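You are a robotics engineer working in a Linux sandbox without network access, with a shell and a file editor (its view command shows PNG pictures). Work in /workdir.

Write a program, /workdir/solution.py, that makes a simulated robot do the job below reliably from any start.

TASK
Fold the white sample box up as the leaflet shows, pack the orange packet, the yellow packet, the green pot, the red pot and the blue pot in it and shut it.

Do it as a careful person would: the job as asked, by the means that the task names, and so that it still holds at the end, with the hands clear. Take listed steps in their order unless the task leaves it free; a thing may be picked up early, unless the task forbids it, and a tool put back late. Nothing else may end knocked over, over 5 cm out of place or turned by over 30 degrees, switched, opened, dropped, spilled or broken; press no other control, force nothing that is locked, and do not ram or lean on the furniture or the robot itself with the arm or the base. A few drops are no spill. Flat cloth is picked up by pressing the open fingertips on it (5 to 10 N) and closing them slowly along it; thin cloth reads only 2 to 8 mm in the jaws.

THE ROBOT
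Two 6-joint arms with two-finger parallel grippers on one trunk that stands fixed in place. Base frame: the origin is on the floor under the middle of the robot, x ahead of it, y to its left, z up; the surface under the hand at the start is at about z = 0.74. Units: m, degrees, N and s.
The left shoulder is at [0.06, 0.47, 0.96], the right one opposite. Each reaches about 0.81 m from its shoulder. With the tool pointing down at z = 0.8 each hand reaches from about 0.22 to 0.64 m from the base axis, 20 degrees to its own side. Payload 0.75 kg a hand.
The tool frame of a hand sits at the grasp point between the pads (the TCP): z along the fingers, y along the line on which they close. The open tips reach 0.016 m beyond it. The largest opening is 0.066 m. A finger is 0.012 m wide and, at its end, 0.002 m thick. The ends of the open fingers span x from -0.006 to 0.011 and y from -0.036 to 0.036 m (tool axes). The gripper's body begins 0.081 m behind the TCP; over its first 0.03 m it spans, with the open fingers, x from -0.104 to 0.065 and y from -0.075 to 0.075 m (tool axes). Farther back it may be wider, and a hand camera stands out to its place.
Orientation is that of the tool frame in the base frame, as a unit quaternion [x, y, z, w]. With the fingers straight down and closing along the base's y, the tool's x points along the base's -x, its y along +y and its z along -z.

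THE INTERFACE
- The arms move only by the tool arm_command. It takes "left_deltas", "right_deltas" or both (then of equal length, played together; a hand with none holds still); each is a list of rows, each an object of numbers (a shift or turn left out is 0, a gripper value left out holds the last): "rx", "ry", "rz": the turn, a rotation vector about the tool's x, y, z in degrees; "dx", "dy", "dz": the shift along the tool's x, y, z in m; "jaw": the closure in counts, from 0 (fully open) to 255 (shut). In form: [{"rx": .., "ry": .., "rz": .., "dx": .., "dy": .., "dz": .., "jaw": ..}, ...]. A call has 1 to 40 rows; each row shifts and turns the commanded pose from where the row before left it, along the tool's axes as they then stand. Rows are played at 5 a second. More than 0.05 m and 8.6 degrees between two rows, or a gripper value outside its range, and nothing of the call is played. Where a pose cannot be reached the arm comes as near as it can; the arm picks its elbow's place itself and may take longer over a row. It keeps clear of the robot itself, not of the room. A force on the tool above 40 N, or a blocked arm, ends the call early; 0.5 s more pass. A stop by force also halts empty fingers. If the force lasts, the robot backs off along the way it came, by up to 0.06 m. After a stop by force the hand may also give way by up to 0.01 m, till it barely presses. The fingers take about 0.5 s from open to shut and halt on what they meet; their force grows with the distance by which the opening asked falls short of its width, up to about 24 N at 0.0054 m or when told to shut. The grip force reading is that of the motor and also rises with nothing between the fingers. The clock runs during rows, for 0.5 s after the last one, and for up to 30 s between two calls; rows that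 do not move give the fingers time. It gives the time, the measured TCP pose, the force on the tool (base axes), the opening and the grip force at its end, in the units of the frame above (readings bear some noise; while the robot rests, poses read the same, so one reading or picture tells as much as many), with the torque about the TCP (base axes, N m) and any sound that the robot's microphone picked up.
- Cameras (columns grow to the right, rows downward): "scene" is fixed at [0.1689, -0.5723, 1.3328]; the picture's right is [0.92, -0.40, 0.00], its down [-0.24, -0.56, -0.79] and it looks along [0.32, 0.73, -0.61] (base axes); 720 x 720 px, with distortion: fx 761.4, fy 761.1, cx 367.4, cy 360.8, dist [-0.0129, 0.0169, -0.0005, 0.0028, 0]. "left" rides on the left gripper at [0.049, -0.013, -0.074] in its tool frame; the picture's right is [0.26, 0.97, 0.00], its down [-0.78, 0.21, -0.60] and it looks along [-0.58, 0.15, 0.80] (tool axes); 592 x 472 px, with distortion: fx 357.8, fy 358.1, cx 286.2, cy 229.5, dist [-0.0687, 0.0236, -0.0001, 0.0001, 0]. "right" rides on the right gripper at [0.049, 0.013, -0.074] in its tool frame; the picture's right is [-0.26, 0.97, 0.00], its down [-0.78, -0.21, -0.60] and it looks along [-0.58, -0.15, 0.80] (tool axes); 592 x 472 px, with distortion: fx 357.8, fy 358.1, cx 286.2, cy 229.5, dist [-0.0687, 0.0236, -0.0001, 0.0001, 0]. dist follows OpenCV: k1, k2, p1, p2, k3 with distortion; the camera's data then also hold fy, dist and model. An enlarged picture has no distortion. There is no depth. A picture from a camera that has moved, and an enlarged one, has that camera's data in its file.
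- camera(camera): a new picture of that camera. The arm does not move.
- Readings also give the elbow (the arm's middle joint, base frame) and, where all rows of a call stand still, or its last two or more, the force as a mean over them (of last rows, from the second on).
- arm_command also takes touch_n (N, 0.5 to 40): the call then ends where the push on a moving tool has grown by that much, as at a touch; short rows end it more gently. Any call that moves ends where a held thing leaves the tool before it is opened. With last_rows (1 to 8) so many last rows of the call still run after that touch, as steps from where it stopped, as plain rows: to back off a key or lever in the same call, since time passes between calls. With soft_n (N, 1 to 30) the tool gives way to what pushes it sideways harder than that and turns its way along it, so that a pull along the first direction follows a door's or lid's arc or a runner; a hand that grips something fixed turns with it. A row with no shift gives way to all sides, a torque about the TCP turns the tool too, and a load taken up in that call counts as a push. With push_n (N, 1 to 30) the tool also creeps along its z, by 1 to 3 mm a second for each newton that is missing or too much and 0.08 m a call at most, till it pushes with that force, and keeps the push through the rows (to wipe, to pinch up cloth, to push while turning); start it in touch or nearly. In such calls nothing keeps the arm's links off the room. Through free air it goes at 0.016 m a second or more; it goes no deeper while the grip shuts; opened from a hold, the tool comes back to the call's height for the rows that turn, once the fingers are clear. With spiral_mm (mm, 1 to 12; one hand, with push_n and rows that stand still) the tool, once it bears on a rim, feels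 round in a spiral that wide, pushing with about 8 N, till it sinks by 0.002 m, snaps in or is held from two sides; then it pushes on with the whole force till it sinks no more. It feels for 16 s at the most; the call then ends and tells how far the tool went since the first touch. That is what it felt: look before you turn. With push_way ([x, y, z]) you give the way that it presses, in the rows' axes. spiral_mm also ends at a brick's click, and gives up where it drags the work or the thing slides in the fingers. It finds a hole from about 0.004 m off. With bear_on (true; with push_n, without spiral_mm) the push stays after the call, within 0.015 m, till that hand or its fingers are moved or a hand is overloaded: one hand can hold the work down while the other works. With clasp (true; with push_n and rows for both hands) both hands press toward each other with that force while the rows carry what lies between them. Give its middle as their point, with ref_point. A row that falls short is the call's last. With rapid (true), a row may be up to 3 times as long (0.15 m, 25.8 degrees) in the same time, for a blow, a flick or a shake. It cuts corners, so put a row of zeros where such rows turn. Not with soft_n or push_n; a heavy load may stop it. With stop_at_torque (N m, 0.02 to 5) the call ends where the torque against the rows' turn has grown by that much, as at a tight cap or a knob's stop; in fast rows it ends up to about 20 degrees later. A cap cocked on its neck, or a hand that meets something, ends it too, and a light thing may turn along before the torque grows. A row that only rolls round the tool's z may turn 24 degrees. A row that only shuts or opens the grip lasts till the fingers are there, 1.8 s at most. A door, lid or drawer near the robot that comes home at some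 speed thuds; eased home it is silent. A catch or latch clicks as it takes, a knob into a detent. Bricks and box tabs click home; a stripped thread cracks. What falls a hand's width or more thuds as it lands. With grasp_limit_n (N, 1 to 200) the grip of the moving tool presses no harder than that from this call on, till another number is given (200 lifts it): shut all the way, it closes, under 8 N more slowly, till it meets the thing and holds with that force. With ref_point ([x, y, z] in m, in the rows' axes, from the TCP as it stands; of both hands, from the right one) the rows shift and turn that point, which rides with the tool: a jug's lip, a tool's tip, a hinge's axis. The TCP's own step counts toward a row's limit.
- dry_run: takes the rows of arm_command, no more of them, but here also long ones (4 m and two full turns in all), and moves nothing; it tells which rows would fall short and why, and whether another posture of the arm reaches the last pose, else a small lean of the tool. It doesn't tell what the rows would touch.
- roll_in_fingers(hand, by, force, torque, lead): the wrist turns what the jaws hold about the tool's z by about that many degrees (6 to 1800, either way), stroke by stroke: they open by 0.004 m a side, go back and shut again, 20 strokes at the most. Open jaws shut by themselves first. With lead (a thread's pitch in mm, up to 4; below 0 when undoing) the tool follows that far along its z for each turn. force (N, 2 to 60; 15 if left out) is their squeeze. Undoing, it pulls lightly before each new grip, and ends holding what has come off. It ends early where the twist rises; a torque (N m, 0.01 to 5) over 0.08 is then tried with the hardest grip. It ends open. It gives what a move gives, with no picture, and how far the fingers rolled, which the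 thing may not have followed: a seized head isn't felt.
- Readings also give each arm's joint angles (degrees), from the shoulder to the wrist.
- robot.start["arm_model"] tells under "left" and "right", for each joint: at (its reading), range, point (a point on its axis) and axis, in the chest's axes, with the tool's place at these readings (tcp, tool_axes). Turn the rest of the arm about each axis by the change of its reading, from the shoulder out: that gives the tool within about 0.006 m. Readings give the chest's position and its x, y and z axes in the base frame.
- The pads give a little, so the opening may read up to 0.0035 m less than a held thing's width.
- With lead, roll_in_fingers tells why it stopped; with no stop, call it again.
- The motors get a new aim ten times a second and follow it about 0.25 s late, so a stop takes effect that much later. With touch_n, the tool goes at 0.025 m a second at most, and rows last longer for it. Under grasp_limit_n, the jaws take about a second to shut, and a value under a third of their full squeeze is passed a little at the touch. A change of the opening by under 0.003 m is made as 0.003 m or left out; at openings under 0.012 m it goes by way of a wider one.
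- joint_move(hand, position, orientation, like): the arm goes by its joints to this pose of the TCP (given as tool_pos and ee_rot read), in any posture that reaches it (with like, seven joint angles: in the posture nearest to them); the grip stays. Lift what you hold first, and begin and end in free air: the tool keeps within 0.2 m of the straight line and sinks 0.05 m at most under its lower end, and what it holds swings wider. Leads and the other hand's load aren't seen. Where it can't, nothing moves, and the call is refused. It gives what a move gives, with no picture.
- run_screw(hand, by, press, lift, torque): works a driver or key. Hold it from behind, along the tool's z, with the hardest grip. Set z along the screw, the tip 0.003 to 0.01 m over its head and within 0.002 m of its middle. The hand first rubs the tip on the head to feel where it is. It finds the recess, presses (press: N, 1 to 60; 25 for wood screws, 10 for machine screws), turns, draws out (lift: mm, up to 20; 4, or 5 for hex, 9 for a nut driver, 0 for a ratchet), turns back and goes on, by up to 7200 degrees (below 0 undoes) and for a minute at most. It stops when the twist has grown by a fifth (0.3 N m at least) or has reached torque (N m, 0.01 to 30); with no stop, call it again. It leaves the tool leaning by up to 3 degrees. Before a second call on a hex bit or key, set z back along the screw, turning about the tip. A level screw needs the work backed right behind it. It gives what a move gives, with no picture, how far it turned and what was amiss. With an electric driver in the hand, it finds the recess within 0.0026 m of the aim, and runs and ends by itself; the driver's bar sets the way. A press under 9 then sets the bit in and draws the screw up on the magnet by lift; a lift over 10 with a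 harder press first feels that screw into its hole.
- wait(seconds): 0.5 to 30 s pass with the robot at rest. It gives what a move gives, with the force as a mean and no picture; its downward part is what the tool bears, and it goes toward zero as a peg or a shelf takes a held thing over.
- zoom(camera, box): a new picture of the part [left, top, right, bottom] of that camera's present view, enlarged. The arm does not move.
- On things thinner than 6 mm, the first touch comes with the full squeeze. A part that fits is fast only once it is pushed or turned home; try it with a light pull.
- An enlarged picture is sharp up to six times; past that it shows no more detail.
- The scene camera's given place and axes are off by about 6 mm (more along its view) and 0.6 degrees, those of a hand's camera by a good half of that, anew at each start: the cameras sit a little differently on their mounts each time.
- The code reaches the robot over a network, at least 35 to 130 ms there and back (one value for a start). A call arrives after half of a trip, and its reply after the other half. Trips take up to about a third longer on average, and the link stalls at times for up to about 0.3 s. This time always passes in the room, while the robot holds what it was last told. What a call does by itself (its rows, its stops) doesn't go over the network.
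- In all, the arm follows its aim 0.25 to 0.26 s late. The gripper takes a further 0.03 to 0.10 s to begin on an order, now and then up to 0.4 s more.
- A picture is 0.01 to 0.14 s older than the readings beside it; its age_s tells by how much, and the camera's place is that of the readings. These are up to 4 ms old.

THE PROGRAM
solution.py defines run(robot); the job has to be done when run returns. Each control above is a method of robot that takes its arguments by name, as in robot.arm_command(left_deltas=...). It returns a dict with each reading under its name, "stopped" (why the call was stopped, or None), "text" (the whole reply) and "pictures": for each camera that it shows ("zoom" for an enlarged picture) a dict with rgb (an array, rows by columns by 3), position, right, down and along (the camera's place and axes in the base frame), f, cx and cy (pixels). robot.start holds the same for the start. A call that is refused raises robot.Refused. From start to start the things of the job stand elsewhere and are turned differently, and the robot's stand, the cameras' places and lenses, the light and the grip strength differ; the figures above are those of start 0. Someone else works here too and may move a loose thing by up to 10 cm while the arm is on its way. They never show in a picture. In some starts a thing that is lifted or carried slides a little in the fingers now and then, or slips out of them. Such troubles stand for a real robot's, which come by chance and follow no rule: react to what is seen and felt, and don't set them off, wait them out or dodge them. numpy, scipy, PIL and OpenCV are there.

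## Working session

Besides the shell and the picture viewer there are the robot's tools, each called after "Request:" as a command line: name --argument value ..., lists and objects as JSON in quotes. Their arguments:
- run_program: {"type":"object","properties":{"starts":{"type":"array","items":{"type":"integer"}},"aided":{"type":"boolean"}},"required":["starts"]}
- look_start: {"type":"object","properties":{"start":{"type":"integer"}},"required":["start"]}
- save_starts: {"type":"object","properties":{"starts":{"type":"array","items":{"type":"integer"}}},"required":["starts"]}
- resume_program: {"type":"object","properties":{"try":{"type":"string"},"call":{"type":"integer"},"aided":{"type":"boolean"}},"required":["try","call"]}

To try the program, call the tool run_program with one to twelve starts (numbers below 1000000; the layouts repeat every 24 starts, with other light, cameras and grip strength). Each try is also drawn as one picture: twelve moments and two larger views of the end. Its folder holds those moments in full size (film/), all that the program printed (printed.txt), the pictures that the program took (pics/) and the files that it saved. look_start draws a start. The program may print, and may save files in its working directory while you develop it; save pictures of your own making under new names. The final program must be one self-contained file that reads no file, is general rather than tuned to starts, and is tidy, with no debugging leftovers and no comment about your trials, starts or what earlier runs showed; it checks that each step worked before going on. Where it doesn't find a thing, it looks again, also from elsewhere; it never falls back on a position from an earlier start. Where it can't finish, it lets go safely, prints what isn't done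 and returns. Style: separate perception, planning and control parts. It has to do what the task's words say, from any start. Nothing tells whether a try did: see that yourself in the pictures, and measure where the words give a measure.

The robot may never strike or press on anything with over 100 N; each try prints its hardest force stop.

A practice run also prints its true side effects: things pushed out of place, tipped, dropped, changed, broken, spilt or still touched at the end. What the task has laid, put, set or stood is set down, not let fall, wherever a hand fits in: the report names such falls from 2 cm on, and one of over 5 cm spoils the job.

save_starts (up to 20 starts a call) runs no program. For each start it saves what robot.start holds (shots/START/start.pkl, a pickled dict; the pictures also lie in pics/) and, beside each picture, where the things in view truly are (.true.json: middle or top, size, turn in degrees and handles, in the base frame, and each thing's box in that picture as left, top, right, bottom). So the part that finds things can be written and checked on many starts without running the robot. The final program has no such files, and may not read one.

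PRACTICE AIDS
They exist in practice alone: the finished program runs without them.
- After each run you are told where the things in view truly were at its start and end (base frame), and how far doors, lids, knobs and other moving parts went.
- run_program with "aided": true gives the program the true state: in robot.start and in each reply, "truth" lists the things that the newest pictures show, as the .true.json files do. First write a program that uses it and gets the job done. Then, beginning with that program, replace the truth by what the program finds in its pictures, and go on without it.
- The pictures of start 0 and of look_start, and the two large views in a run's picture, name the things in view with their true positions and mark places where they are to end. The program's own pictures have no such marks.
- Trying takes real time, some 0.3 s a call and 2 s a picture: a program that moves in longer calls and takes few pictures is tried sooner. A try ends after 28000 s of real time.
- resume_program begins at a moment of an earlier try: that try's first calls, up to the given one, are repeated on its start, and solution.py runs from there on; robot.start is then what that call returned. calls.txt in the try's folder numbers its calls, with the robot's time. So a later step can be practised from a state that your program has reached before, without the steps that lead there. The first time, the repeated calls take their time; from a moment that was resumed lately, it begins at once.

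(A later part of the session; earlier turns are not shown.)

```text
truly, at the end (base frame, m): white sample box middle [0.346, 0.013, 0.741], turned -179.0 degrees; white sample box inside top [0.346, 0.011, 0.743], turned -179.0 degrees; upright grey clip middle [0.425, -0.41, 0.753], turned -90.0 degrees; upright grey clip middle [0.425, -0.446, 0.753], turned -90.0 degrees; upright grey clip middle [0.425, -0.482, 0.753], turned -90.0 degrees; upright grey clip middle [0.425, -0.518, 0.753], turned -90.0 degrees; small red t-shirt middle [0.476, 0.505, 0.742], its own corners (two of the hem, then the upper outer ends) [[0.244, 0.339, 0.742], [0.244, 0.672, 0.742], [0.591, 0.758, 0.743], [0.591, 0.253, 0.743]], the middle of its top edge [0.679, 0.505, 0.742], 100% lying open; white sample box wall top middle [0.344, 0.091, 0.789], turned to 92.3 degrees (shut 90.0, open 0.0); long sample strip middle [0.625, -0.41, 0.768], turned -90.0 degrees; short sample strip middle [0.612, -0.446, 0.762], turned -90.0 degrees; white sample box front wall middle [0.344, 0.095, 0.766], turned to 89.4 degrees (shut 90.0, open 0.0); medium sample strip middle [0.617, -0.482, 0.765], turned -90.0 degrees; white sample box inner wall middle [0.344, 0.088, 0.766], turned to 86.8 degrees (shut 90.0, open 0.0); white sample box lid flap middle [0.344, 0.083, 0.767], turned to 86.1 degrees (shut 90.0, open 0.0); white sample box back wall middle [0.347, -0.07, 0.766], turned to 87.4 degrees (shut 90.0, open 0.0); long sample strip middle [0.625, -0.518, 0.768], turned -90.0 degrees
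truly, parts that move: white sample box front wall turns from 90 (shut) to 0 (open) degrees: -0 at the start, -0.1 to 90.8 on the way, 89.4 at the end; white sample box wall top turns from 90 (shut) to 0 (open) degrees: -0 at the start, -0 to 101.7 on the way, 92.3 at the end; white sample box inner wall turns from 90 (shut) to 0 (open) degrees: 0 at the start, -1.3 to 109.6 on the way, 86.8 at the end; white sample box right front ear turns from 90 (shut) to 0 (open) degrees: -0 at the start, -2.7 to 121.8 on the way, 89.6 at the end; white sample box right side turns from 90 (shut) to 0 (open) degrees: 0 at the start, 0 to 135.8 on the way, 89.6 at the end; white sample box right lid wing turns from 90 (shut) to 0 (open) degrees: 0 at the start, 0 to 155.4 on the way, 90.3 at the end; white sample box right back ear turns from 90 (shut) to 0 (open) degrees: 0 at the start, -2.7 to 146.9 on the way, 89.4 at the end; white sample box back wall turns from 90 (shut) to 0 (open) degrees: -0 at the start, -1.6 to 90.6 on the way, 87.4 at the end
Done: find the blank.
Done: fold up the far side.
Done: make room.
Done: fold up the near side.
Done: fold in the back ears.
Done: fold in the front ears.
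Done: fold and lock the front wall.
Done: fold up the wings and the flap.
Done: draw the box near.
Done: pack the packets and the pots.
Done: shut the lid.
The box is folded, packed and shut.

start 127: the program ran to its end; ended at 1992 s after 926 calls; force stops 0; side effects: none; picture: runs/101_start127/film.png
truly, at the start (base frame, m): white sample box middle [0.349, 0.161, 0.741], turned 178.0 degrees; orange packet middle [0.563, -0.105, 0.75], turned -18.0 degrees; white sample box inside top [0.349, 0.16, 0.743], turned 178.0 degrees; yellow packet middle [0.575, -0.016, 0.75], turned 60.0 degrees; green pot middle [0.504, 0.389, 0.75], turned -77.0 degrees; red pot middle [0.583, 0.248, 0.75], turned -136.0 degrees; blue pot middle [0.597, 0.118, 0.75], turned 72.0 degrees; white sample box lid middle [0.343, -0.045, 0.741], turned to 0.0 degrees (shut 90.0, open 0.0); white sample box lid flap middle [0.341, -0.141, 0.741], turned to 0.0 degrees (shut 90.0, open 0.0); white sample box right lid wing middle [0.228, -0.045, 0.741], turned to 0.0 degrees (shut 90.0, open 0.0); white sample box left lid wing middle [0.459, -0.051, 0.741], turned to 0.0 degrees (shut 90.0, open 0.0); white sample box back wall middle [0.346, 0.056, 0.741], turned to -0.0 degrees (shut 90.0, open 0.0); white sample box inner wall middle [0.354, 0.321, 0.741], turned to 0.0 degrees (shut 90.0, open 0.0); white sample box wall top middle [0.353, 0.294, 0.741], turned to -0.0 degrees (shut 90.0, open 0.0); white sample box front wall middle [0.352, 0.267, 0.741], turned to -0.0 degrees (shut 90.0, open 0.0); white sample box right back ear middle [0.221, 0.06, 0.741], turned to 0.0 degrees (shut 90.0, open 0.0)
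truly, at the end (base frame, m): white sample box inside top [0.349, 0.086, 0.743], turned 179.0 degrees; upright grey clip middle [0.425, -0.368, 0.753], turned -90.0 degrees; upright grey clip middle [0.425, -0.332, 0.753], turned -90.0 degrees; upright grey clip middle [0.425, -0.296, 0.753], turned -90.0 degrees; upright grey clip middle [0.425, -0.26, 0.753], turned -90.0 degrees; white sample box wall top middle [0.35, 0.167, 0.79], turned to 90.5 degrees (shut 90.0, open 0.0); white sample box front wall middle [0.35, 0.17, 0.766], turned to 89.4 degrees (shut 90.0, open 0.0); white sample box inner wall middle [0.35, 0.163, 0.766], turned to 88.7 degrees (shut 90.0, open 0.0); white sample box lid flap middle [0.35, 0.158, 0.766], turned to 85.6 degrees (shut 90.0, open 0.0); long sample strip middle [0.625, -0.368, 0.768], turned -90.0 degrees; medium sample strip middle [0.617, -0.332, 0.765], turned -90.0 degrees; white sample box lid middle [0.349, 0.081, 0.787], turned to 94.1 degrees (shut 90.0, open 0.0); short sample strip middle [0.612, -0.296, 0.762], turned -90.0 degrees; small red t-shirt middle [0.476, 0.655, 0.742], its own corners (two of the hem, then the upper outer ends) [[0.245, 0.488, 0.742], [0.245, 0.821, 0.742], [0.591, 0.907, 0.743], [0.591, 0.403, 0.743]], the middle of its top edge [0.679, 0.655, 0.742], 100% lying open; long sample strip middle [0.625, -0.26, 0.768], turned -90.0 degrees; white sample box right side middle [0.247, 0.089, 0.766], turned to 89.6 degrees (shut 90.0, open 0.0)
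truly, parts that move: white sample box lid turns from 90 (shut) to 0 (open) degrees: 0 at the start, -0.2 to 94.2 on the way, 94.1 at the end; white sample box lid flap turns from 90 (shut) to 0 (open) degrees: 0 at the start, -0.2 to 117.7 on the way, 85.6 at the end; white sample box right lid wing turns from 90 (shut) to 0 (open) degrees: 0 at the start, 0 to 155.7 on the way, 91.1 at the end; white sample box left lid wing turns from 90 (shut) to 0 (open) degrees: 0 at the start, 0 to 153.3 on the way, 88.9 at the end; white sample box back wall turns from 90 (shut) to 0 (open) degrees: -0 at the start, -1.7 to 90.7 on the way, 87.5 at the end; white sample box inner wall turns from 90 (shut) to 0 (open) degrees: 0 at the start, -1.2 to 109.3 on the way, 88.7 at the end; white sample box wall top turns from 90 (shut) to 0 (open) degrees: -0 at the start, -0 to 102.9 on the way, 90.5 at the end; white sample box front wall turns from 90 (shut) to 0 (open) degrees: -0 at the start, -4.1 to 90.5 on the way, 89.4 at the end
Done: find the blank.
Done: fold up the far side.
Done: make room.
Done: fold up the near side.
Done: fold in the back ears.
Done: fold in the front ears.
Done: fold and lock the front wall.
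Done: fold up the wings and the flap.
Done: draw the box near.
Done: pack the packets and the pots.
Done: shut the lid.
The box is folded, packed and shut.

start 128: the program ran to its end; ended at 1798 s after 872 calls; force stops 0; side effects: none; picture: runs/101_start128/film.png
truly, at the start (base frame, m): white sample box middle [0.357, 0.143, 0.741], turned -177.0 degrees; orange packet middle [0.496, -0.207, 0.75], turned -1.0 degrees; white sample box inside top [0.357, 0.141, 0.743], turned -177.0 degrees; yellow packet middle [0.554, -0.109, 0.75], turned -95.0 degrees; green pot middle [0.546, 0.238, 0.75], turned -71.0 degrees; red pot middle [0.55, 0.158, 0.75], turned -102.0 degrees; blue pot middle [0.553, 0.045, 0.75], turned -86.0 degrees; white sample box left front ear middle [0.476, 0.257, 0.741], turned to -0.0 degrees (shut 90.0, open 0.0); white sample box wall top middle [0.35, 0.276, 0.741], turned to -0.0 degrees (shut 90.0, open 0.0); white sample box front wall middle [0.351, 0.249, 0.741], turned to -0.0 degrees (shut 90.0, open 0.0); white sample box inner wall middle [0.348, 0.303, 0.741], turned to -0.0 degrees (shut 90.0, open 0.0); white sample box left side middle [0.483, 0.15, 0.741], turned to 0.0 degrees (shut 90.0, open 0.0); white sample box right lid wing middle [0.253, -0.073, 0.741], turned to 0.0 degrees (shut 90.0, open 0.0); white sample box right front ear middle [0.226, 0.243, 0.741], turned to -0.0 degrees (shut 90.0, open 0.0); white sample box lid middle [0.369, -0.063, 0.741], turned to 0.0 degrees (shut 90.0, open 0.0); white sample box lid flap middle [0.374, -0.159, 0.741], turned to 0.0 degrees (shut 90.0, open 0.0)
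truly, at the end (base frame, m): white sample box inside top [0.352, 0.089, 0.743], turned -179.0 degrees; upright grey clip middle [0.375, -0.396, 0.753], turned -90.0 degrees; upright grey clip middle [0.375, -0.36, 0.753], turned -90.0 degrees; upright grey clip middle [0.375, -0.432, 0.753], turned -90.0 degrees; upright grey clip middle [0.375, -0.468, 0.753], turned -90.0 degrees; white sample box wall top middle [0.35, 0.169, 0.789], turned to 91.9 degrees (shut 90.0, open 0.0); small red t-shirt middle [0.426, 0.555, 0.742], its own corners (two of the hem, then the upper outer ends) [[0.195, 0.388, 0.742], [0.195, 0.721, 0.742], [0.541, 0.807, 0.743], [0.541, 0.303, 0.743]], the middle of its top edge [0.629, 0.555, 0.742], 100% lying open; white sample box front wall middle [0.35, 0.173, 0.766], turned to 89.4 degrees (shut 90.0, open 0.0); white sample box inner wall middle [0.35, 0.166, 0.766], turned to 87.2 degrees (shut 90.0, open 0.0); long sample strip middle [0.575, -0.36, 0.768], turned -90.0 degrees; short sample strip middle [0.562, -0.396, 0.762], turned -90.0 degrees; medium sample strip middle [0.567, -0.432, 0.765], turned -90.0 degrees; white sample box lid flap middle [0.35, 0.161, 0.763], turned to 85.0 degrees (shut 90.0, open 0.0); long sample strip middle [0.575, -0.468, 0.768], turned -90.0 degrees; white sample box lid middle [0.352, 0.084, 0.786], turned to 94.7 degrees (shut 90.0, open 0.0); white sample box right side middle [0.25, 0.089, 0.766], turned to 89.6 degrees (shut 90.0, open 0.0)
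truly, parts that move: white sample box left front ear turns from 90 (shut) to 0 (open) degrees: -0 at the start, -7.6 to 124.5 on the way, 89.6 at the end; white sample box wall top turns from 90 (shut) to 0 (open) degrees: -0 at the start, -0 to 102.6 on the way, 91.9 at the end; white sample box front wall turns from 90 (shut) to 0 (open) degrees: -0 at the start, -0.1 to 90.7 on the way, 89.4 at the end; white sample box inner wall turns from 90 (shut) to 0 (open) degrees: -0 at the start, -1.1 to 108.9 on the way, 87.2 at the end; white sample box left side turns from 90 (shut) to 0 (open) degrees: 0 at the start, 0 to 138.2 on the way, 89.6 at the end; white sample box right lid wing turns from 90 (shut) to 0 (open) degrees: 0 at the start, 0 to 155.5 on the way, 90.4 at the end; white sample box right front ear turns from 90 (shut) to 0 (open) degrees: -0 at the start, -3.7 to 124.3 on the way, 89.6 at the end; white sample box lid turns from 90 (shut) to 0 (open) degrees: 0 at the start, -0.3 to 94.8 on the way, 94.7 at the end
Done: find the blank.
Done: fold up the far side.
Done: make room.
Done: fold up the near side.
Done: fold in the back ears.
Done: fold in the front ears.
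Done: fold and lock the front wall.
Done: fold up the wings and the flap.
Done: draw the box near.
Done: pack the packets and the pots.
Done: shut the lid.
The box is folded, packed and shut.

start 129: the program ran to its end; ended at 1872 s after 920 calls; force stops 1, the hardest at 42 N; side effects: none; picture: runs/101_start129/film.png
truly, at the start (base frame, m): white sample box middle [0.338, 0.098, 0.741], turned -172.0 degrees; orange packet middle [0.532, 0.027, 0.75], turned -92.0 degrees; white sample box inside top [0.338, 0.096, 0.743], turned -172.0 degrees; yellow packet middle [0.55, -0.078, 0.75], turned -79.0 degrees; green pot middle [0.51, 0.299, 0.75], turned -76.0 degrees; red pot middle [0.546, 0.198, 0.75], turned -94.0 degrees; blue pot middle [0.537, 0.122, 0.75], turned -85.0 degrees; white sample box left front ear middle [0.448, 0.221, 0.741], turned to -0.0 degrees (shut 90.0, open 0.0); white sample box lid middle [0.365, -0.107, 0.741], turned to 0.0 degrees (shut 90.0, open 0.0); white sample box inner wall middle [0.316, 0.256, 0.741], turned to 0.0 degrees (shut 90.0, open 0.0); white sample box back wall middle [0.352, -0.007, 0.741], turned to -0.0 degrees (shut 90.0, open 0.0); white sample box wall top middle [0.32, 0.23, 0.741], turned to -0.0 degrees (shut 90.0, open 0.0); white sample box right lid wing middle [0.251, -0.125, 0.741], turned to 0.0 degrees (shut 90.0, open 0.0); white sample box front wall middle [0.324, 0.203, 0.741], turned to -0.0 degrees (shut 90.0, open 0.0); white sample box lid flap middle [0.378, -0.202, 0.741], turned to 0.0 degrees (shut 90.0, open 0.0); white sample box right back ear middle [0.227, -0.023, 0.741], turned to 0.0 degrees (shut 90.0, open 0.0)
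truly, at the end (base frame, m): white sample box middle [0.355, 0.089, 0.741], turned 180.0 degrees; white sample box inside top [0.355, 0.088, 0.743], turned 180.0 degrees; upright grey clip middle [0.375, -0.382, 0.753], turned -90.0 degrees; upright grey clip middle [0.375, -0.418, 0.753], turned -90.0 degrees; upright grey clip middle [0.375, -0.346, 0.753], turned -90.0 degrees; upright grey clip middle [0.375, -0.31, 0.753], turned -90.0 degrees; white sample box wall top middle [0.356, 0.168, 0.79], turned to 90.2 degrees (shut 90.0, open 0.0); white sample box front wall middle [0.356, 0.171, 0.766], turned to 89.4 degrees (shut 90.0, open 0.0); medium sample strip middle [0.567, -0.382, 0.765], turned -90.0 degrees; white sample box inner wall middle [0.356, 0.164, 0.766], turned to 89.0 degrees (shut 90.0, open 0.0); long sample strip middle [0.575, -0.418, 0.768], turned -90.0 degrees; white sample box lid flap middle [0.356, 0.159, 0.768], turned to 86.6 degrees (shut 90.0, open 0.0); short sample strip middle [0.562, -0.346, 0.762], turned -90.0 degrees; long sample strip middle [0.575, -0.31, 0.768], turned -90.0 degrees; small red t-shirt middle [0.426, 0.605, 0.742], its own corners (two of the hem, then the upper outer ends) [[0.195, 0.438, 0.742], [0.195, 0.771, 0.742], [0.541, 0.857, 0.743], [0.541, 0.353, 0.743]], the middle of its top edge [0.629, 0.605, 0.742], 100% lying open; white sample box lid middle [0.355, 0.082, 0.789], turned to 93.1 degrees (shut 90.0, open 0.0)
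truly, parts that move: white sample box left front ear turns from 90 (shut) to 0 (open) degrees: -0 at the start, -8.5 to 121.4 on the way, 89.6 at the end; white sample box lid turns from 90 (shut) to 0 (open) degrees: 0 at the start, -0.2 to 93.1 on the way, 93.1 at the end; white sample box inner wall turns from 90 (shut) to 0 (open) degrees: 0 at the start, -1.2 to 109.6 on the way, 89 at the end; white sample box back wall turns from 90 (shut) to 0 (open) degrees: -0 at the start, -1.1 to 90.6 on the way, 87.4 at the end; white sample box wall top turns from 90 (shut) to 0 (open) degrees: -0 at the start, -0 to 102.8 on the way, 90.2 at the end; white sample box right lid wing turns from 90 (shut) to 0 (open) degrees: 0 at the start, 0 to 151.6 on the way, 90 at the end; white sample box front wall turns from 90 (shut) to 0 (open) degrees: -0 at the start, -0.1 to 90.2 on the way, 89.4 at the end; white sample box lid flap turns from 90 (shut) to 0 (open) degrees: 0 at the start, 0 to 120.4 on the way, 86.6 at the end
Done: find the blank.
Setback: stopped in row 17 (left hand): the force on the tool passed its limit at 42 N (the readings are from after the stop); the commanded pose is now the measured one.
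Done: fold up the far side.
Done: make room.
Done: fold up the near side.
Done: fold in the back ears.
Done: fold in the front ears.
Done: fold and lock the front wall.
Done: fold up the wings and the flap.
Done: draw the box near.
Done: pack the packets and the pots.
Done: shut the lid.
The box is folded, packed and shut.

start 130: the program ran to its end; ended at 1850 s after 893 calls; force stops 0; side effects: none; picture: runs/101_start130/film.png
truly, at the start (base frame, m): white sample box middle [0.394, 0.107, 0.741], turned 160.0 degrees; orange packet middle [0.543, -0.191, 0.75], turned 83.0 degrees; white sample box inside top [0.393, 0.105, 0.743], turned 160.0 degrees; yellow packet middle [0.581, -0.095, 0.75], turned -11.0 degrees; green pot middle [0.6, 0.24, 0.75], turned -82.0 degrees; red pot middle [0.6, 0.158, 0.75], turned -102.0 degrees; blue pot middle [0.586, 0.058, 0.75], turned -102.0 degrees; white sample box front wall middle [0.43, 0.206, 0.741], turned to -0.0 degrees (shut 90.0, open 0.0); white sample box right front ear middle [0.312, 0.251, 0.741], turned to -0.0 degrees (shut 90.0, open 0.0); white sample box wall top middle [0.439, 0.232, 0.741], turned to -0.0 degrees (shut 90.0, open 0.0); white sample box inner wall middle [0.448, 0.257, 0.741], turned to -0.0 degrees (shut 90.0, open 0.0); white sample box right side middle [0.276, 0.15, 0.741], turned to 0.0 degrees (shut 90.0, open 0.0); white sample box left front ear middle [0.548, 0.165, 0.741], turned to -0.0 degrees (shut 90.0, open 0.0); white sample box back wall middle [0.358, 0.007, 0.741], turned to -0.0 degrees (shut 90.0, open 0.0); white sample box right back ear middle [0.24, 0.05, 0.741], turned to 0.0 degrees (shut 90.0, open 0.0); white sample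 box left side middle [0.512, 0.064, 0.741], turned to 0.0 degrees (shut 90.0, open 0.0)
truly, at the end (base frame, m): white sample box inside top [0.348, 0.09, 0.743], turned -179.0 degrees; upright grey clip middle [0.425, -0.396, 0.753], turned -90.0 degrees; upright grey clip middle [0.425, -0.36, 0.753], turned -90.0 degrees; upright grey clip middle [0.425, -0.432, 0.753], turned -90.0 degrees; upright grey clip middle [0.425, -0.468, 0.753], turned -90.0 degrees; white sample box wall top middle [0.347, 0.17, 0.789], turned to 92.3 degrees (shut 90.0, open 0.0); white sample box front wall middle [0.347, 0.173, 0.766], turned to 89.4 degrees (shut 90.0, open 0.0); white sample box inner wall middle [0.347, 0.166, 0.766], turned to 86.9 degrees (shut 90.0, open 0.0); small red t-shirt middle [0.476, 0.555, 0.742], its own corners (two of the hem, then the upper outer ends) [[0.245, 0.388, 0.742], [0.245, 0.721, 0.742], [0.591, 0.807, 0.743], [0.591, 0.303, 0.743]], the middle of its top edge [0.679, 0.555, 0.742], 100% lying open; white sample box lid flap middle [0.347, 0.162, 0.763], turned to 84.9 degrees (shut 90.0, open 0.0); long sample strip middle [0.625, -0.36, 0.768], turned -90.0 degrees; short sample strip middle [0.612, -0.396, 0.762], turned -90.0 degrees; medium sample strip middle [0.617, -0.432, 0.765], turned -90.0 degrees; white sample box lid middle [0.348, 0.085, 0.786], turned to 94.8 degrees (shut 90.0, open 0.0); long sample strip middle [0.625, -0.468, 0.768], turned -90.0 degrees; white sample box right side middle [0.247, 0.09, 0.766], turned to 89.7 degrees (shut 90.0, open 0.0)
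truly, parts that move: white sample box front wall turns from 90 (shut) to 0 (open) degrees: -0 at the start, -0.1 to 90.5 on the way, 89.4 at the end; white sample box right front ear turns from 90 (shut) to 0 (open) degrees: -0 at the start, -3.5 to 122.1 on the way, 89.6 at the end; white sample box wall top turns from 90 (shut) to 0 (open) degrees: -0 at the start, -0 to 102.7 on the way, 92.3 at the end; white sample box inner wall turns from 90 (shut) to 0 (open) degrees: -0 at the start, -1.2 to 107.8 on the way, 86.9 at the end; white sample box right side turns from 90 (shut) to 0 (open) degrees: 0 at the start, 0 to 136.2 on the way, 89.7 at the end; white sample box left front ear turns from 90 (shut) to 0 (open) degrees: -0 at the start, -25.6 to 122.6 on the way, 89.6 at the end; white sample box back wall turns from 90 (shut) to 0 (open) degrees: -0 at the start, -2 to 90.6 on the way, 87.7 at the end; white sample box right back ear turns from 90 (shut) to 0 (open) degrees: 0 at the start, -3.5 to 146.1 on the way, 89.4 at the end
Done: find the blank.
Done: fold up the far side.
Done: make room.
Done: fold up the near side.
Done: fold in the back ears.
Done: fold in the front ears.
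Done: fold and lock the front wall.
Done: fold up the wings and the flap.
Done: draw the box near.
Done: pack the packets and the pots.
Done: shut the lid.
The box is folded, packed and shut.
```

```bash
cd /workdir; cat dev/ends.py; python3 dev/ends.py 101; ls runs/101_start126/film; cat runs/101_start126/printed.txt; grep -n -i "stop" runs/101_start126/calls.txt | head
```

```text
import sys,glob,os,cv2,numpy as np,re
tiles=[]
for d in sorted(glob.glob('/workdir/runs/%s_start*'%sys.argv[1]),key=lambda d:int(d.split('start')[-1])):
    pics=sorted((int(os.path.basename(f).split('_')[0]),f) for f in glob.glob(d+'/pics/*.png') if 'scene' not in f)
    k=len(pics)-1
    if 'Stopped' in open(d+'/printed.txt').read(): continue
    while 'left' in pics[k][1]: k-=1
    while 'right' in pics[k][1]: k-=1
    pair=np.hstack([cv2.resize(cv2.imread(pics[i][1]),(296,236),interpolation=cv2.INTER_AREA) for i in (k,-1)])
    cv2.putText(pair,d.split('start')[-1],(4,22),0,0.8,(0,255,255),2); tiles.append(pair)
while len(tiles)%3: tiles.append(tiles[0]*0)
cv2.imwrite('/workdir/ends_%s.jpg'%sys.argv[1],np.vstack([np.hstack(tiles[i:i+3]) for i in range(0,len(tiles),3)]),[1,90])
00_0s.png
01_59s.png
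02_100s.png
03_173s.png
04_290s.png
05_449s.png
06_688s.png
07_948s.png
08_1170s.png
09_1462s.png
10_1709s.png
11_2016s.png
Done: find the blank.
Done: fold up the far side.
Done: make room.
Done: fold up the near side.
Done: fold in the back ears.
Done: fold in the front ears.
Done: fold and lock the front wall.
Done: fold up the wings and the flap.
Done: draw the box near.
Done: pack the packets and the pots.
Done: shut the lid.
The box is folded, packed and shut.
```

View /workdir/ends_101.jpg

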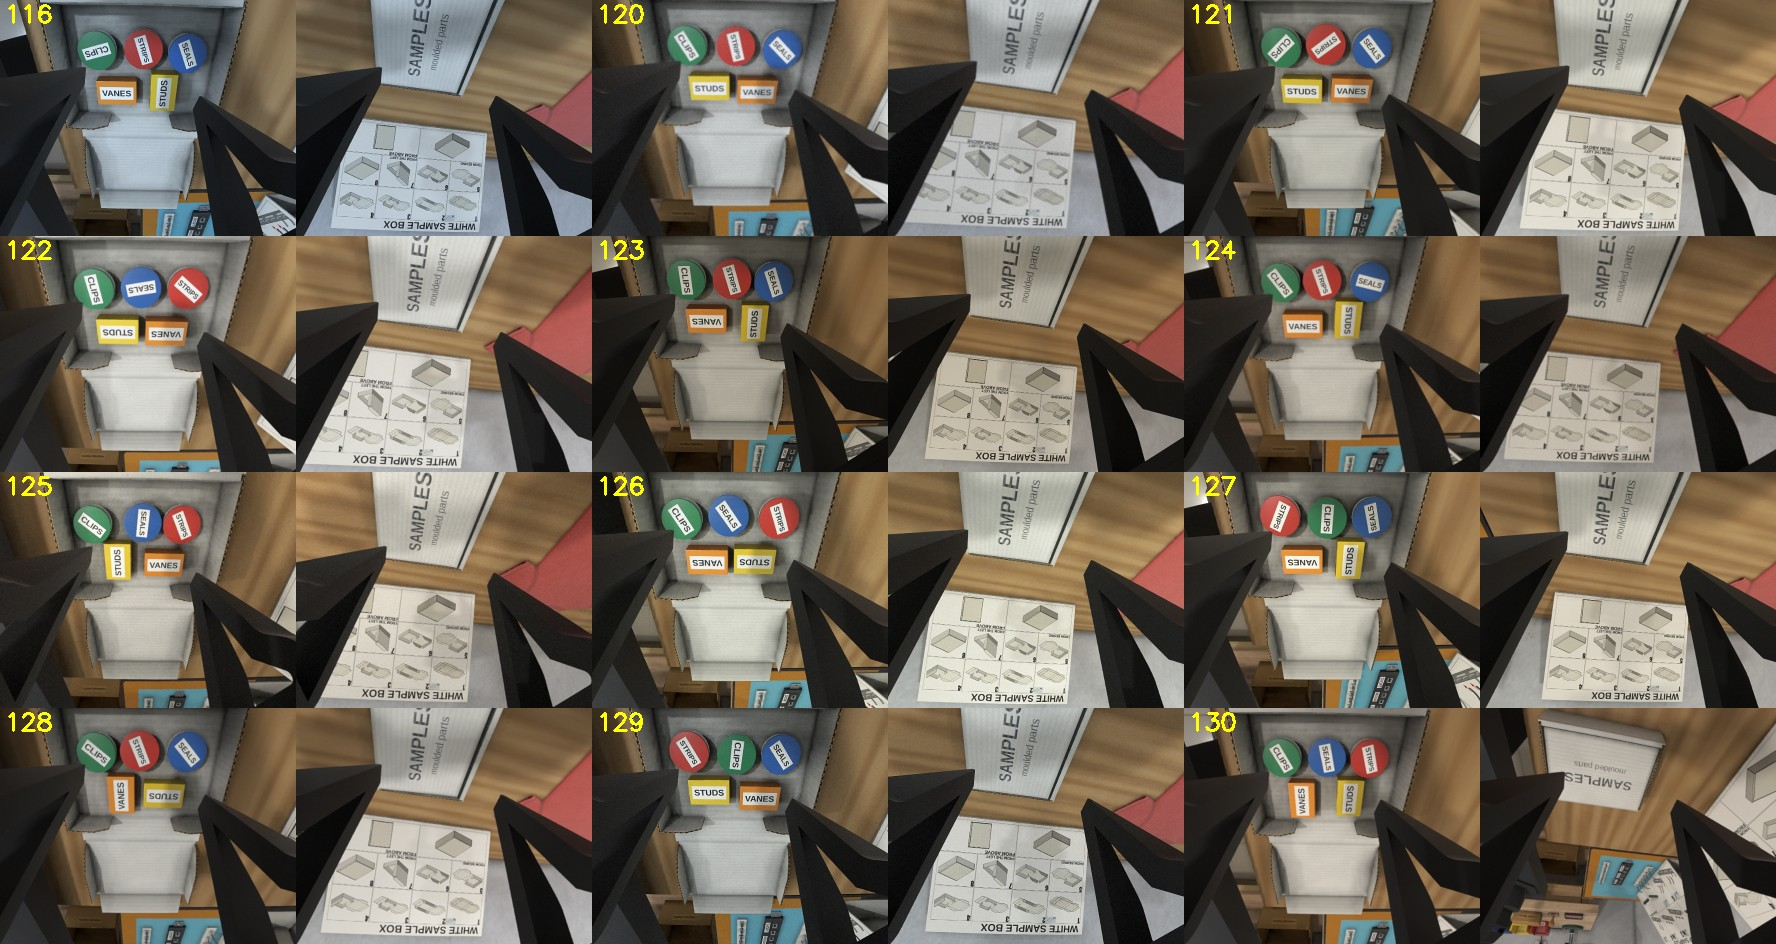

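Request:
run_program --starts '[131,132,133,134,135,136,137,138,139,141,142,143]'

```text
start 131: the program ran to its end; ended at 1835 s after 875 calls; force stops 0; side effects: none; picture: runs/102_start131/film.png
truly, at the start (base frame, m): white sample box middle [0.409, 0.186, 0.741], turned 147.0 degrees; orange packet middle [0.573, 0.002, 0.75], turned -102.0 degrees; white sample box inside top [0.408, 0.184, 0.743], turned 147.0 degrees; yellow packet middle [0.614, -0.086, 0.75], turned 14.0 degrees; green pot middle [0.633, 0.3, 0.75], turned -56.0 degrees; red pot middle [0.65, 0.208, 0.75], turned -102.0 degrees; blue pot middle [0.621, 0.125, 0.75], turned 23.0 degrees; white sample box lid flap middle [0.245, -0.068, 0.741], turned to 0.0 degrees (shut 90.0, open 0.0); white sample box lid middle [0.297, 0.012, 0.741], turned to -0.0 degrees (shut 90.0, open 0.0); white sample box left lid wing middle [0.393, -0.053, 0.741], turned to 0.0 degrees (shut 90.0, open 0.0); white sample box right lid wing middle [0.199, 0.072, 0.741], turned to 0.0 degrees (shut 90.0, open 0.0); white sample box back wall middle [0.352, 0.097, 0.741], turned to -0.0 degrees (shut 90.0, open 0.0); white sample box left back ear middle [0.458, 0.029, 0.741], turned to 0.0 degrees (shut 90.0, open 0.0); white sample box right front ear middle [0.362, 0.344, 0.741], turned to -0.0 degrees (shut 90.0, open 0.0); white sample box right back ear middle [0.247, 0.165, 0.741], turned to 0.0 degrees (shut 90.0, open 0.0); white sample box inner wall middle [0.496, 0.32, 0.741], turned to -0.0 degrees (shut 90.0, open 0.0)
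truly, at the end (base frame, m): white sample box inside top [0.352, 0.086, 0.743], turned 180.0 degrees; upright grey clip middle [0.475, -0.382, 0.753], turned -90.0 degrees; upright grey clip middle [0.475, -0.346, 0.753], turned -90.0 degrees; upright grey clip middle [0.475, -0.418, 0.753], turned -90.0 degrees; upright grey clip middle [0.475, -0.31, 0.753], turned -90.0 degrees; white sample box wall top middle [0.353, 0.167, 0.789], turned to 91.1 degrees (shut 90.0, open 0.0); white sample box front wall middle [0.353, 0.17, 0.766], turned to 89.4 degrees (shut 90.0, open 0.0); white sample box inner wall middle [0.353, 0.163, 0.766], turned to 88.0 degrees (shut 90.0, open 0.0); white sample box lid flap middle [0.352, 0.158, 0.765], turned to 85.3 degrees (shut 90.0, open 0.0); small red t-shirt middle [0.526, 0.605, 0.742], its own corners (two of the hem, then the upper outer ends) [[0.295, 0.438, 0.742], [0.295, 0.771, 0.742], [0.641, 0.857, 0.743], [0.641, 0.353, 0.743]], the middle of its top edge [0.729, 0.605, 0.742], 100% lying open; white sample box lid middle [0.352, 0.081, 0.787], turned to 94.4 degrees (shut 90.0, open 0.0); medium sample strip middle [0.667, -0.382, 0.765], turned -90.0 degrees; short sample strip middle [0.662, -0.346, 0.762], turned -90.0 degrees; long sample strip middle [0.675, -0.418, 0.768], turned -90.0 degrees; white sample box left side middle [0.454, 0.087, 0.766], turned to 89.6 degrees (shut 90.0, open 0.0); white sample box left lid wing middle [0.448, 0.083, 0.768], turned to 92.3 degrees (shut 90.0, open 0.0)
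truly, parts that move: white sample box lid flap turns from 90 (shut) to 0 (open) degrees: 0 at the start, 0 to 119.2 on the way, 85.3 at the end; white sample box lid turns from 90 (shut) to 0 (open) degrees: -0 at the start, -0.3 to 94.6 on the way, 94.4 at the end; white sample box left lid wing turns from 90 (shut) to 0 (open) degrees: 0 at the start, 0 to 157.8 on the way, 92.3 at the end; white sample box right lid wing turns from 90 (shut) to 0 (open) degrees: 0 at the start, 0 to 159.9 on the way, 93.9 at the end; white sample box back wall turns from 90 (shut) to 0 (open) degrees: -0 at the start, -0.9 to 90.6 on the way, 87.5 at the end; white sample box left back ear turns from 90 (shut) to 0 (open) degrees: 0 at the start, -18.3 to 145.1 on the way, 89.4 at the end; white sample box right front ear turns from 90 (shut) to 0 (open) degrees: -0 at the start, -6.6 to 122.3 on the way, 89.6 at the end; white sample box right back ear turns from 90 (shut) to 0 (open) degrees: 0 at the start, -6.6 to 146.4 on the way, 89.4 at the end
Done: find the blank.
Done: fold up the far side.
Done: make room.
Done: fold up the near side.
Done: fold in the back ears.
Done: fold in the front ears.
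Done: fold and lock the front wall.
Done: fold up the wings and the flap.
Done: draw the box near.
Done: pack the packets and the pots.
Done: shut the lid.
The box is folded, packed and shut.

start 132: the program ran to its end; ended at 1912 s after 920 calls; force stops 0; side effects: none; picture: runs/102_start132/film.png
truly, at the start (base frame, m): white sample box middle [0.334, 0.107, 0.741], turned 154.0 degrees; orange packet middle [0.483, -0.12, 0.75], turned -59.0 degrees; white sample box inside top [0.334, 0.106, 0.743], turned 154.0 degrees; yellow packet middle [0.469, -0.234, 0.75], turned 146.0 degrees; green pot middle [0.55, 0.19, 0.75], turned -82.0 degrees; red pot middle [0.55, 0.108, 0.75], turned -102.0 degrees; blue pot middle [0.529, 0.018, 0.75], turned -96.0 degrees; white sample box front wall middle [0.381, 0.202, 0.741], turned to -0.0 degrees (shut 90.0, open 0.0); white sample box wall top middle [0.393, 0.227, 0.741], turned to -0.0 degrees (shut 90.0, open 0.0); white sample box inner wall middle [0.405, 0.251, 0.741], turned to -0.0 degrees (shut 90.0, open 0.0); white sample box right front ear middle [0.269, 0.259, 0.741], turned to -0.0 degrees (shut 90.0, open 0.0); white sample box left front ear middle [0.494, 0.148, 0.741], turned to -0.0 degrees (shut 90.0, open 0.0); white sample box right side middle [0.222, 0.163, 0.741], turned to 0.0 degrees (shut 90.0, open 0.0); white sample box left side middle [0.447, 0.052, 0.741], turned to 0.0 degrees (shut 90.0, open 0.0); white sample box lid middle [0.243, -0.077, 0.741], turned to 0.0 degrees (shut 90.0, open 0.0); white sample box back wall middle [0.287, 0.013, 0.741], turned to -0.0 degrees (shut 90.0, open 0.0)
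truly, at the end (base frame, m): white sample box middle [0.34, 0.089, 0.741], turned -180.0 degrees; white sample box inside top [0.34, 0.088, 0.743], turned -180.0 degrees; upright grey clip middle [0.375, -0.41, 0.753], turned -90.0 degrees; upright grey clip middle [0.375, -0.446, 0.753], turned -90.0 degrees; upright grey clip middle [0.375, -0.482, 0.753], turned -90.0 degrees; upright grey clip middle [0.375, -0.518, 0.753], turned -90.0 degrees; small red t-shirt middle [0.426, 0.505, 0.742], its own corners (two of the hem, then the upper outer ends) [[0.195, 0.338, 0.742], [0.195, 0.672, 0.742], [0.541, 0.758, 0.742], [0.541, 0.253, 0.742]], the middle of its top edge [0.629, 0.505, 0.742], 100% lying open; white sample box wall top middle [0.34, 0.168, 0.789], turned to 91.3 degrees (shut 90.0, open 0.0); white sample box front wall middle [0.34, 0.171, 0.766], turned to 89.4 degrees (shut 90.0, open 0.0); white sample box inner wall middle [0.34, 0.164, 0.766], turned to 87.8 degrees (shut 90.0, open 0.0); white sample box lid flap middle [0.34, 0.16, 0.763], turned to 85.5 degrees (shut 90.0, open 0.0); long sample strip middle [0.575, -0.41, 0.768], turned -90.0 degrees; short sample strip middle [0.562, -0.446, 0.762], turned -90.0 degrees; medium sample strip middle [0.567, -0.482, 0.765], turned -90.0 degrees; long sample strip middle [0.575, -0.518, 0.768], turned -90.0 degrees; white sample box lid middle [0.34, 0.083, 0.786], turned to 94.3 degrees (shut 90.0, open 0.0)
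truly, parts that move: white sample box front wall turns from 90 (shut) to 0 (open) degrees: -0 at the start, -0.1 to 90.5 on the way, 89.4 at the end; white sample box wall top turns from 90 (shut) to 0 (open) degrees: -0 at the start, -0 to 102.1 on the way, 91.3 at the end; white sample box inner wall turns from 90 (shut) to 0 (open) degrees: -0 at the start, -1.2 to 106.6 on the way, 87.8 at the end; white sample box right front ear turns from 90 (shut) to 0 (open) degrees: -0 at the start, -6.4 to 118.6 on the way, 89.6 at the end; white sample box left front ear turns from 90 (shut) to 0 (open) degrees: -0 at the start, -6.7 to 123.2 on the way, 89.6 at the end; white sample box right side turns from 90 (shut) to 0 (open) degrees: 0 at the start, 0 to 137.6 on the way, 89.6 at the end; white sample box left side turns from 90 (shut) to 0 (open) degrees: 0 at the start, 0 to 137.8 on the way, 89.6 at the end; white sample box lid turns from 90 (shut) to 0 (open) degrees: 0 at the start, -0.3 to 94.3 on the way, 94.3 at the end
Done: find the blank.
Done: fold up the far side.
Done: make room.
Done: fold up the near side.
Done: fold in the back ears.
Done: fold in the front ears.
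Done: fold and lock the front wall.
Done: fold up the wings and the flap.
Done: draw the box near.
Done: pack the packets and the pots.
Done: shut the lid.
The box is folded, packed and shut.

start 133: the program ran to its end; ended at 1912 s after 905 calls; force stops 0; side effects: none; picture: runs/102_start133/film.png
truly, at the start (base frame, m): white sample box middle [0.35, 0.094, 0.741], turned 178.0 degrees; orange packet middle [0.552, -0.111, 0.75], turned -87.0 degrees; white sample box inside top [0.349, 0.093, 0.743], turned 178.0 degrees; yellow packet middle [0.477, -0.236, 0.75], turned 17.0 degrees; green pot middle [0.547, 0.159, 0.75], turned -86.0 degrees; red pot middle [0.547, 0.072, 0.75], turned -103.0 degrees; blue pot middle [0.539, -0.037, 0.75], turned 98.0 degrees; white sample box front wall middle [0.354, 0.2, 0.741], turned to -0.0 degrees (shut 90.0, open 0.0); white sample box wall top middle [0.355, 0.228, 0.741], turned to -0.0 degrees (shut 90.0, open 0.0); white sample box inner wall middle [0.356, 0.254, 0.741], turned to -0.0 degrees (shut 90.0, open 0.0); white sample box left front ear middle [0.479, 0.197, 0.741], turned to -0.0 degrees (shut 90.0, open 0.0); white sample box right front ear middle [0.228, 0.207, 0.741], turned to -0.0 degrees (shut 90.0, open 0.0); white sample box lid middle [0.342, -0.112, 0.741], turned to 0.0 degrees (shut 90.0, open 0.0); white sample box lid flap middle [0.338, -0.208, 0.741], turned to 0.0 degrees (shut 90.0, open 0.0); white sample box left side middle [0.475, 0.09, 0.741], turned to 0.0 degrees (shut 90.0, open 0.0); white sample box right lid wing middle [0.226, -0.11, 0.741], turned to 0.0 degrees (shut 90.0, open 0.0)
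truly, at the end (base frame, m): white sample box middle [0.348, 0.089, 0.741], turned -179.0 degrees; white sample box inside top [0.348, 0.087, 0.743], turned -179.0 degrees; upright grey clip middle [0.375, -0.46, 0.753], turned -90.0 degrees; small red t-shirt middle [0.426, 0.455, 0.742], its own corners (two of the hem, then the upper outer ends) [[0.196, 0.288, 0.742], [0.195, 0.621, 0.742], [0.541, 0.708, 0.742], [0.539, 0.203, 0.742]], the middle of its top edge [0.629, 0.455, 0.742], 100% lying open; upright grey clip middle [0.375, -0.496, 0.753], turned -90.0 degrees; upright grey clip middle [0.375, -0.532, 0.753], turned -90.0 degrees; white sample box wall top middle [0.347, 0.167, 0.79], turned to 88.7 degrees (shut 90.0, open 0.0); upright grey clip middle [0.375, -0.568, 0.753], turned -90.0 degrees; white sample box front wall middle [0.347, 0.171, 0.766], turned to 89.4 degrees (shut 90.0, open 0.0); white sample box inner wall middle [0.347, 0.163, 0.766], turned to 90.5 degrees (shut 90.0, open 0.0); white sample box lid flap middle [0.347, 0.159, 0.767], turned to 86.0 degrees (shut 90.0, open 0.0); long sample strip middle [0.575, -0.46, 0.768], turned -90.0 degrees; short sample strip middle [0.562, -0.496, 0.762], turned -90.0 degrees; medium sample strip middle [0.567, -0.532, 0.765], turned -90.0 degrees; white sample box lid middle [0.348, 0.082, 0.788], turned to 93.7 degrees (shut 90.0, open 0.0); white sample box right lid wing middle [0.252, 0.083, 0.769], turned to 92.2 degrees (shut 90.0, open 0.0)
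truly, parts that move: white sample box front wall turns from 90 (shut) to 0 (open) degrees: -0 at the start, -0.1 to 90.7 on the way, 89.4 at the end; white sample box wall top turns from 90 (shut) to 0 (open) degrees: -0 at the start, -0 to 101.1 on the way, 88.7 at the end; white sample box inner wall turns from 90 (shut) to 0 (open) degrees: -0 at the start, -1.3 to 107.9 on the way, 90.5 at the end; white sample box left front ear turns from 90 (shut) to 0 (open) degrees: -0 at the start, -10.6 to 125.8 on the way, 89.6 at the end; white sample box right front ear turns from 90 (shut) to 0 (open) degrees: -0 at the start, -6.2 to 121.6 on the way, 89.6 at the end; white sample box lid turns from 90 (shut) to 0 (open) degrees: 0 at the start, -0.4 to 93.7 on the way, 93.7 at the end; white sample box lid flap turns from 90 (shut) to 0 (open) degrees: 0 at the start, 0 to 118.7 on the way, 86 at the end; white sample box left side turns from 90 (shut) to 0 (open) degrees: 0 at the start, 0 to 139.6 on the way, 89.1 at the end
Done: find the blank.
Done: fold up the far side.
Done: make room.
Done: fold up the near side.
Done: fold in the back ears.
Done: fold in the front ears.
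Done: fold and lock the front wall.
Done: fold up the wings and the flap.
Done: draw the box near.
Done: pack the packets and the pots.
Done: shut the lid.
The box is folded, packed and shut.

start 134: the program ran to its end; ended at 2016 s after 973 calls; force stops 1, the hardest at 40 N; side effects: none; picture: runs/102_start134/film.png
truly, at the start (base frame, m): white sample box middle [0.301, 0.005, 0.741], turned 175.0 degrees; orange packet middle [0.523, -0.031, 0.75], turned -99.0 degrees; yellow packet middle [0.496, -0.151, 0.75], turned 114.0 degrees; green pot middle [0.431, 0.221, 0.75], turned -119.0 degrees; red pot middle [0.523, 0.051, 0.75], turned -105.0 degrees; blue pot middle [0.53, -0.239, 0.75], turned 67.0 degrees; white sample box back wall middle [0.293, -0.1, 0.741], turned to -0.0 degrees (shut 90.0, open 0.0); white sample box lid middle [0.285, -0.201, 0.741], turned to 0.0 degrees (shut 90.0, open 0.0); white sample box left back ear middle [0.418, -0.11, 0.741], turned to 0.0 degrees (shut 90.0, open 0.0); white sample box left lid wing middle [0.399, -0.213, 0.741], turned to 0.0 degrees (shut 90.0, open 0.0); white sample box front wall middle [0.309, 0.11, 0.741], turned to -0.0 degrees (shut 90.0, open 0.0); white sample box wall top middle [0.312, 0.138, 0.741], turned to -0.0 degrees (shut 90.0, open 0.0); white sample box inner wall middle [0.314, 0.164, 0.741], turned to 0.0 degrees (shut 90.0, open 0.0); white sample box lid flap middle [0.277, -0.296, 0.741], turned to 0.0 degrees (shut 90.0, open 0.0); white sample box left front ear middle [0.435, 0.102, 0.741], turned to -0.0 degrees (shut 90.0, open 0.0); white sample box left side middle [0.426, -0.005, 0.741], turned to 0.0 degrees (shut 90.0, open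 0.0)
truly, at the end (base frame, m): white sample box inside top [0.355, 0.033, 0.743], turned 180.0 degrees; upright grey clip middle [0.375, -0.41, 0.753], turned -90.0 degrees; upright grey clip middle [0.375, -0.446, 0.753], turned -90.0 degrees; upright grey clip middle [0.375, -0.482, 0.753], turned -90.0 degrees; upright grey clip middle [0.375, -0.518, 0.753], turned -90.0 degrees; small red t-shirt middle [0.426, 0.505, 0.742], its own corners (two of the hem, then the upper outer ends) [[0.195, 0.338, 0.742], [0.195, 0.671, 0.742], [0.541, 0.757, 0.743], [0.541, 0.253, 0.743]], the middle of its top edge [0.629, 0.505, 0.742], 100% lying open; long sample strip middle [0.575, -0.41, 0.768], turned -90.0 degrees; short sample strip middle [0.562, -0.446, 0.762], turned -90.0 degrees; medium sample strip middle [0.567, -0.482, 0.765], turned -90.0 degrees; white sample box wall top middle [0.356, 0.114, 0.789], turned to 95.0 degrees (shut 90.0, open 0.0); long sample strip middle [0.575, -0.518, 0.768], turned -90.0 degrees; white sample box front wall middle [0.356, 0.117, 0.766], turned to 89.4 degrees (shut 90.0, open 0.0); white sample box inner wall middle [0.356, 0.11, 0.765], turned to 84.2 degrees (shut 90.0, open 0.0); white sample box lid flap middle [0.356, 0.105, 0.763], turned to 84.7 degrees (shut 90.0, open 0.0); white sample box back wall middle [0.355, -0.048, 0.766], turned to 87.5 degrees (shut 90.0, open 0.0); leaflet middle [0.694, -0.53, 0.873], turned -90.0 degrees
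truly, parts that move: white sample box back wall turns from 90 (shut) to 0 (open) degrees: -0 at the start, -0.6 to 90.6 on the way, 87.5 at the end; white sample box lid turns from 90 (shut) to 0 (open) degrees: 0 at the start, -0.1 to 94.9 on the way, 94.9 at the end; white sample box left back ear turns from 90 (shut) to 0 (open) degrees: 0 at the start, -19.1 to 148.6 on the way, 89.4 at the end; white sample box left lid wing turns from 90 (shut) to 0 (open) degrees: 0 at the start, 0 to 157.6 on the way, 91.9 at the end; white sample box front wall turns from 90 (shut) to 0 (open) degrees: -0 at the start, -0.1 to 90.6 on the way, 89.4 at the end; white sample box wall top turns from 90 (shut) to 0 (open) degrees: -0 at the start, -0 to 104.3 on the way, 95 at the end; white sample box inner wall turns from 90 (shut) to 0 (open) degrees: 0 at the start, -1.2 to 108.7 on the way, 84.2 at the end; white sample box lid flap turns from 90 (shut) to 0 (open) degrees: 0 at the start, 0 to 125.8 on the way, 84.7 at the end
Done: find the blank.
Done: fold up the far side.
Done: make room.
Done: fold up the near side.
Done: fold in the back ears.
Done: fold in the front ears.
Setback: stopped in row 4 (right hand): the force on the tool passed its limit at 40 N (the readings are from after the stop); the commanded pose is now the measured one.
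Done: fold and lock the front wall.
Done: fold up the wings and the flap.
Done: draw the box near.
Done: pack the packets and the pots.
Done: shut the lid.
The box is folded, packed and shut.

start 135: the program ran to its end; ended at 1817 s after 850 calls; force stops 0; side effects: none; picture: runs/102_start135/film.png
truly, at the start (base frame, m): white sample box middle [0.404, 0.111, 0.741], turned -176.0 degrees; orange packet middle [0.591, -0.24, 0.75], turned 126.0 degrees; white sample box inside top [0.404, 0.109, 0.743], turned -176.0 degrees; yellow packet middle [0.606, -0.146, 0.75], turned -86.0 degrees; green pot middle [0.603, 0.191, 0.75], turned -89.0 degrees; red pot middle [0.599, 0.117, 0.75], turned -7.0 degrees; blue pot middle [0.6, 0.026, 0.75], turned -86.0 degrees; white sample box lid flap middle [0.423, -0.191, 0.741], turned to 0.0 degrees (shut 90.0, open 0.0); white sample box lid middle [0.417, -0.095, 0.741], turned to 0.0 degrees (shut 90.0, open 0.0); white sample box right lid wing middle [0.302, -0.105, 0.741], turned to 0.0 degrees (shut 90.0, open 0.0); white sample box left lid wing middle [0.533, -0.09, 0.741], turned to 0.0 degrees (shut 90.0, open 0.0); white sample box back wall middle [0.411, 0.006, 0.741], turned to -0.0 degrees (shut 90.0, open 0.0); white sample box right back ear middle [0.285, -0.002, 0.741], turned to 0.0 degrees (shut 90.0, open 0.0); white sample box front wall middle [0.397, 0.217, 0.741], turned to -0.0 degrees (shut 90.0, open 0.0); white sample box wall top middle [0.395, 0.244, 0.741], turned to -0.0 degrees (shut 90.0, open 0.0); white sample box inner wall middle [0.393, 0.271, 0.741], turned to -0.0 degrees (shut 90.0, open 0.0)
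truly, at the end (base frame, m): white sample box inside top [0.353, 0.103, 0.743], turned 179.0 degrees; upright grey clip middle [0.425, -0.41, 0.753], turned -90.0 degrees; upright grey clip middle [0.425, -0.446, 0.753], turned -90.0 degrees; upright grey clip middle [0.425, -0.482, 0.753], turned -90.0 degrees; white sample box wall top middle [0.354, 0.183, 0.789], turned to 94.9 degrees (shut 90.0, open 0.0); upright grey clip middle [0.425, -0.518, 0.753], turned -90.0 degrees; small red t-shirt middle [0.476, 0.505, 0.742], its own corners (two of the hem, then the upper outer ends) [[0.245, 0.338, 0.742], [0.245, 0.671, 0.742], [0.591, 0.757, 0.743], [0.591, 0.253, 0.743]], the middle of its top edge [0.679, 0.505, 0.742], 100% lying open; white sample box front wall middle [0.354, 0.187, 0.766], turned to 89.4 degrees (shut 90.0, open 0.0); white sample box inner wall middle [0.354, 0.179, 0.765], turned to 84.2 degrees (shut 90.0, open 0.0); white sample box lid flap middle [0.354, 0.175, 0.763], turned to 84.7 degrees (shut 90.0, open 0.0); long sample strip middle [0.625, -0.41, 0.768], turned -90.0 degrees; white sample box lid middle [0.353, 0.098, 0.786], turned to 94.9 degrees (shut 90.0, open 0.0); short sample strip middle [0.612, -0.446, 0.762], turned -90.0 degrees; medium sample strip middle [0.617, -0.482, 0.765], turned -90.0 degrees; white sample box right side middle [0.252, 0.106, 0.766], turned to 89.8 degrees (shut 90.0, open 0.0); white sample box right lid wing middle [0.258, 0.101, 0.768], turned to 94.2 degrees (shut 90.0, open 0.0)
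truly, parts that move: white sample box lid flap turns from 90 (shut) to 0 (open) degrees: 0 at the start, 0 to 125.7 on the way, 84.7 at the end; white sample box lid turns from 90 (shut) to 0 (open) degrees: 0 at the start, -0.5 to 95 on the way, 94.9 at the end; white sample box right lid wing turns from 90 (shut) to 0 (open) degrees: 0 at the start, 0 to 160 on the way, 94.2 at the end; white sample box left lid wing turns from 90 (shut) to 0 (open) degrees: 0 at the start, 0 to 156.5 on the way, 91.5 at the end; white sample box back wall turns from 90 (shut) to 0 (open) degrees: -0 at the start, -1.8 to 90.6 on the way, 87.5 at the end; white sample box right back ear turns from 90 (shut) to 0 (open) degrees: 0 at the start, -5.1 to 148.1 on the way, 89.4 at the end; white sample box front wall turns from 90 (shut) to 0 (open) degrees: -0 at the start, -0.1 to 90.6 on the way, 89.4 at the end; white sample box wall top turns from 90 (shut) to 0 (open) degrees: -0 at the start, -0 to 100.1 on the way, 94.9 at the end
Done: find the blank.
Done: fold up the far side.
Done: make room.
Done: fold up the near side.
Done: fold in the back ears.
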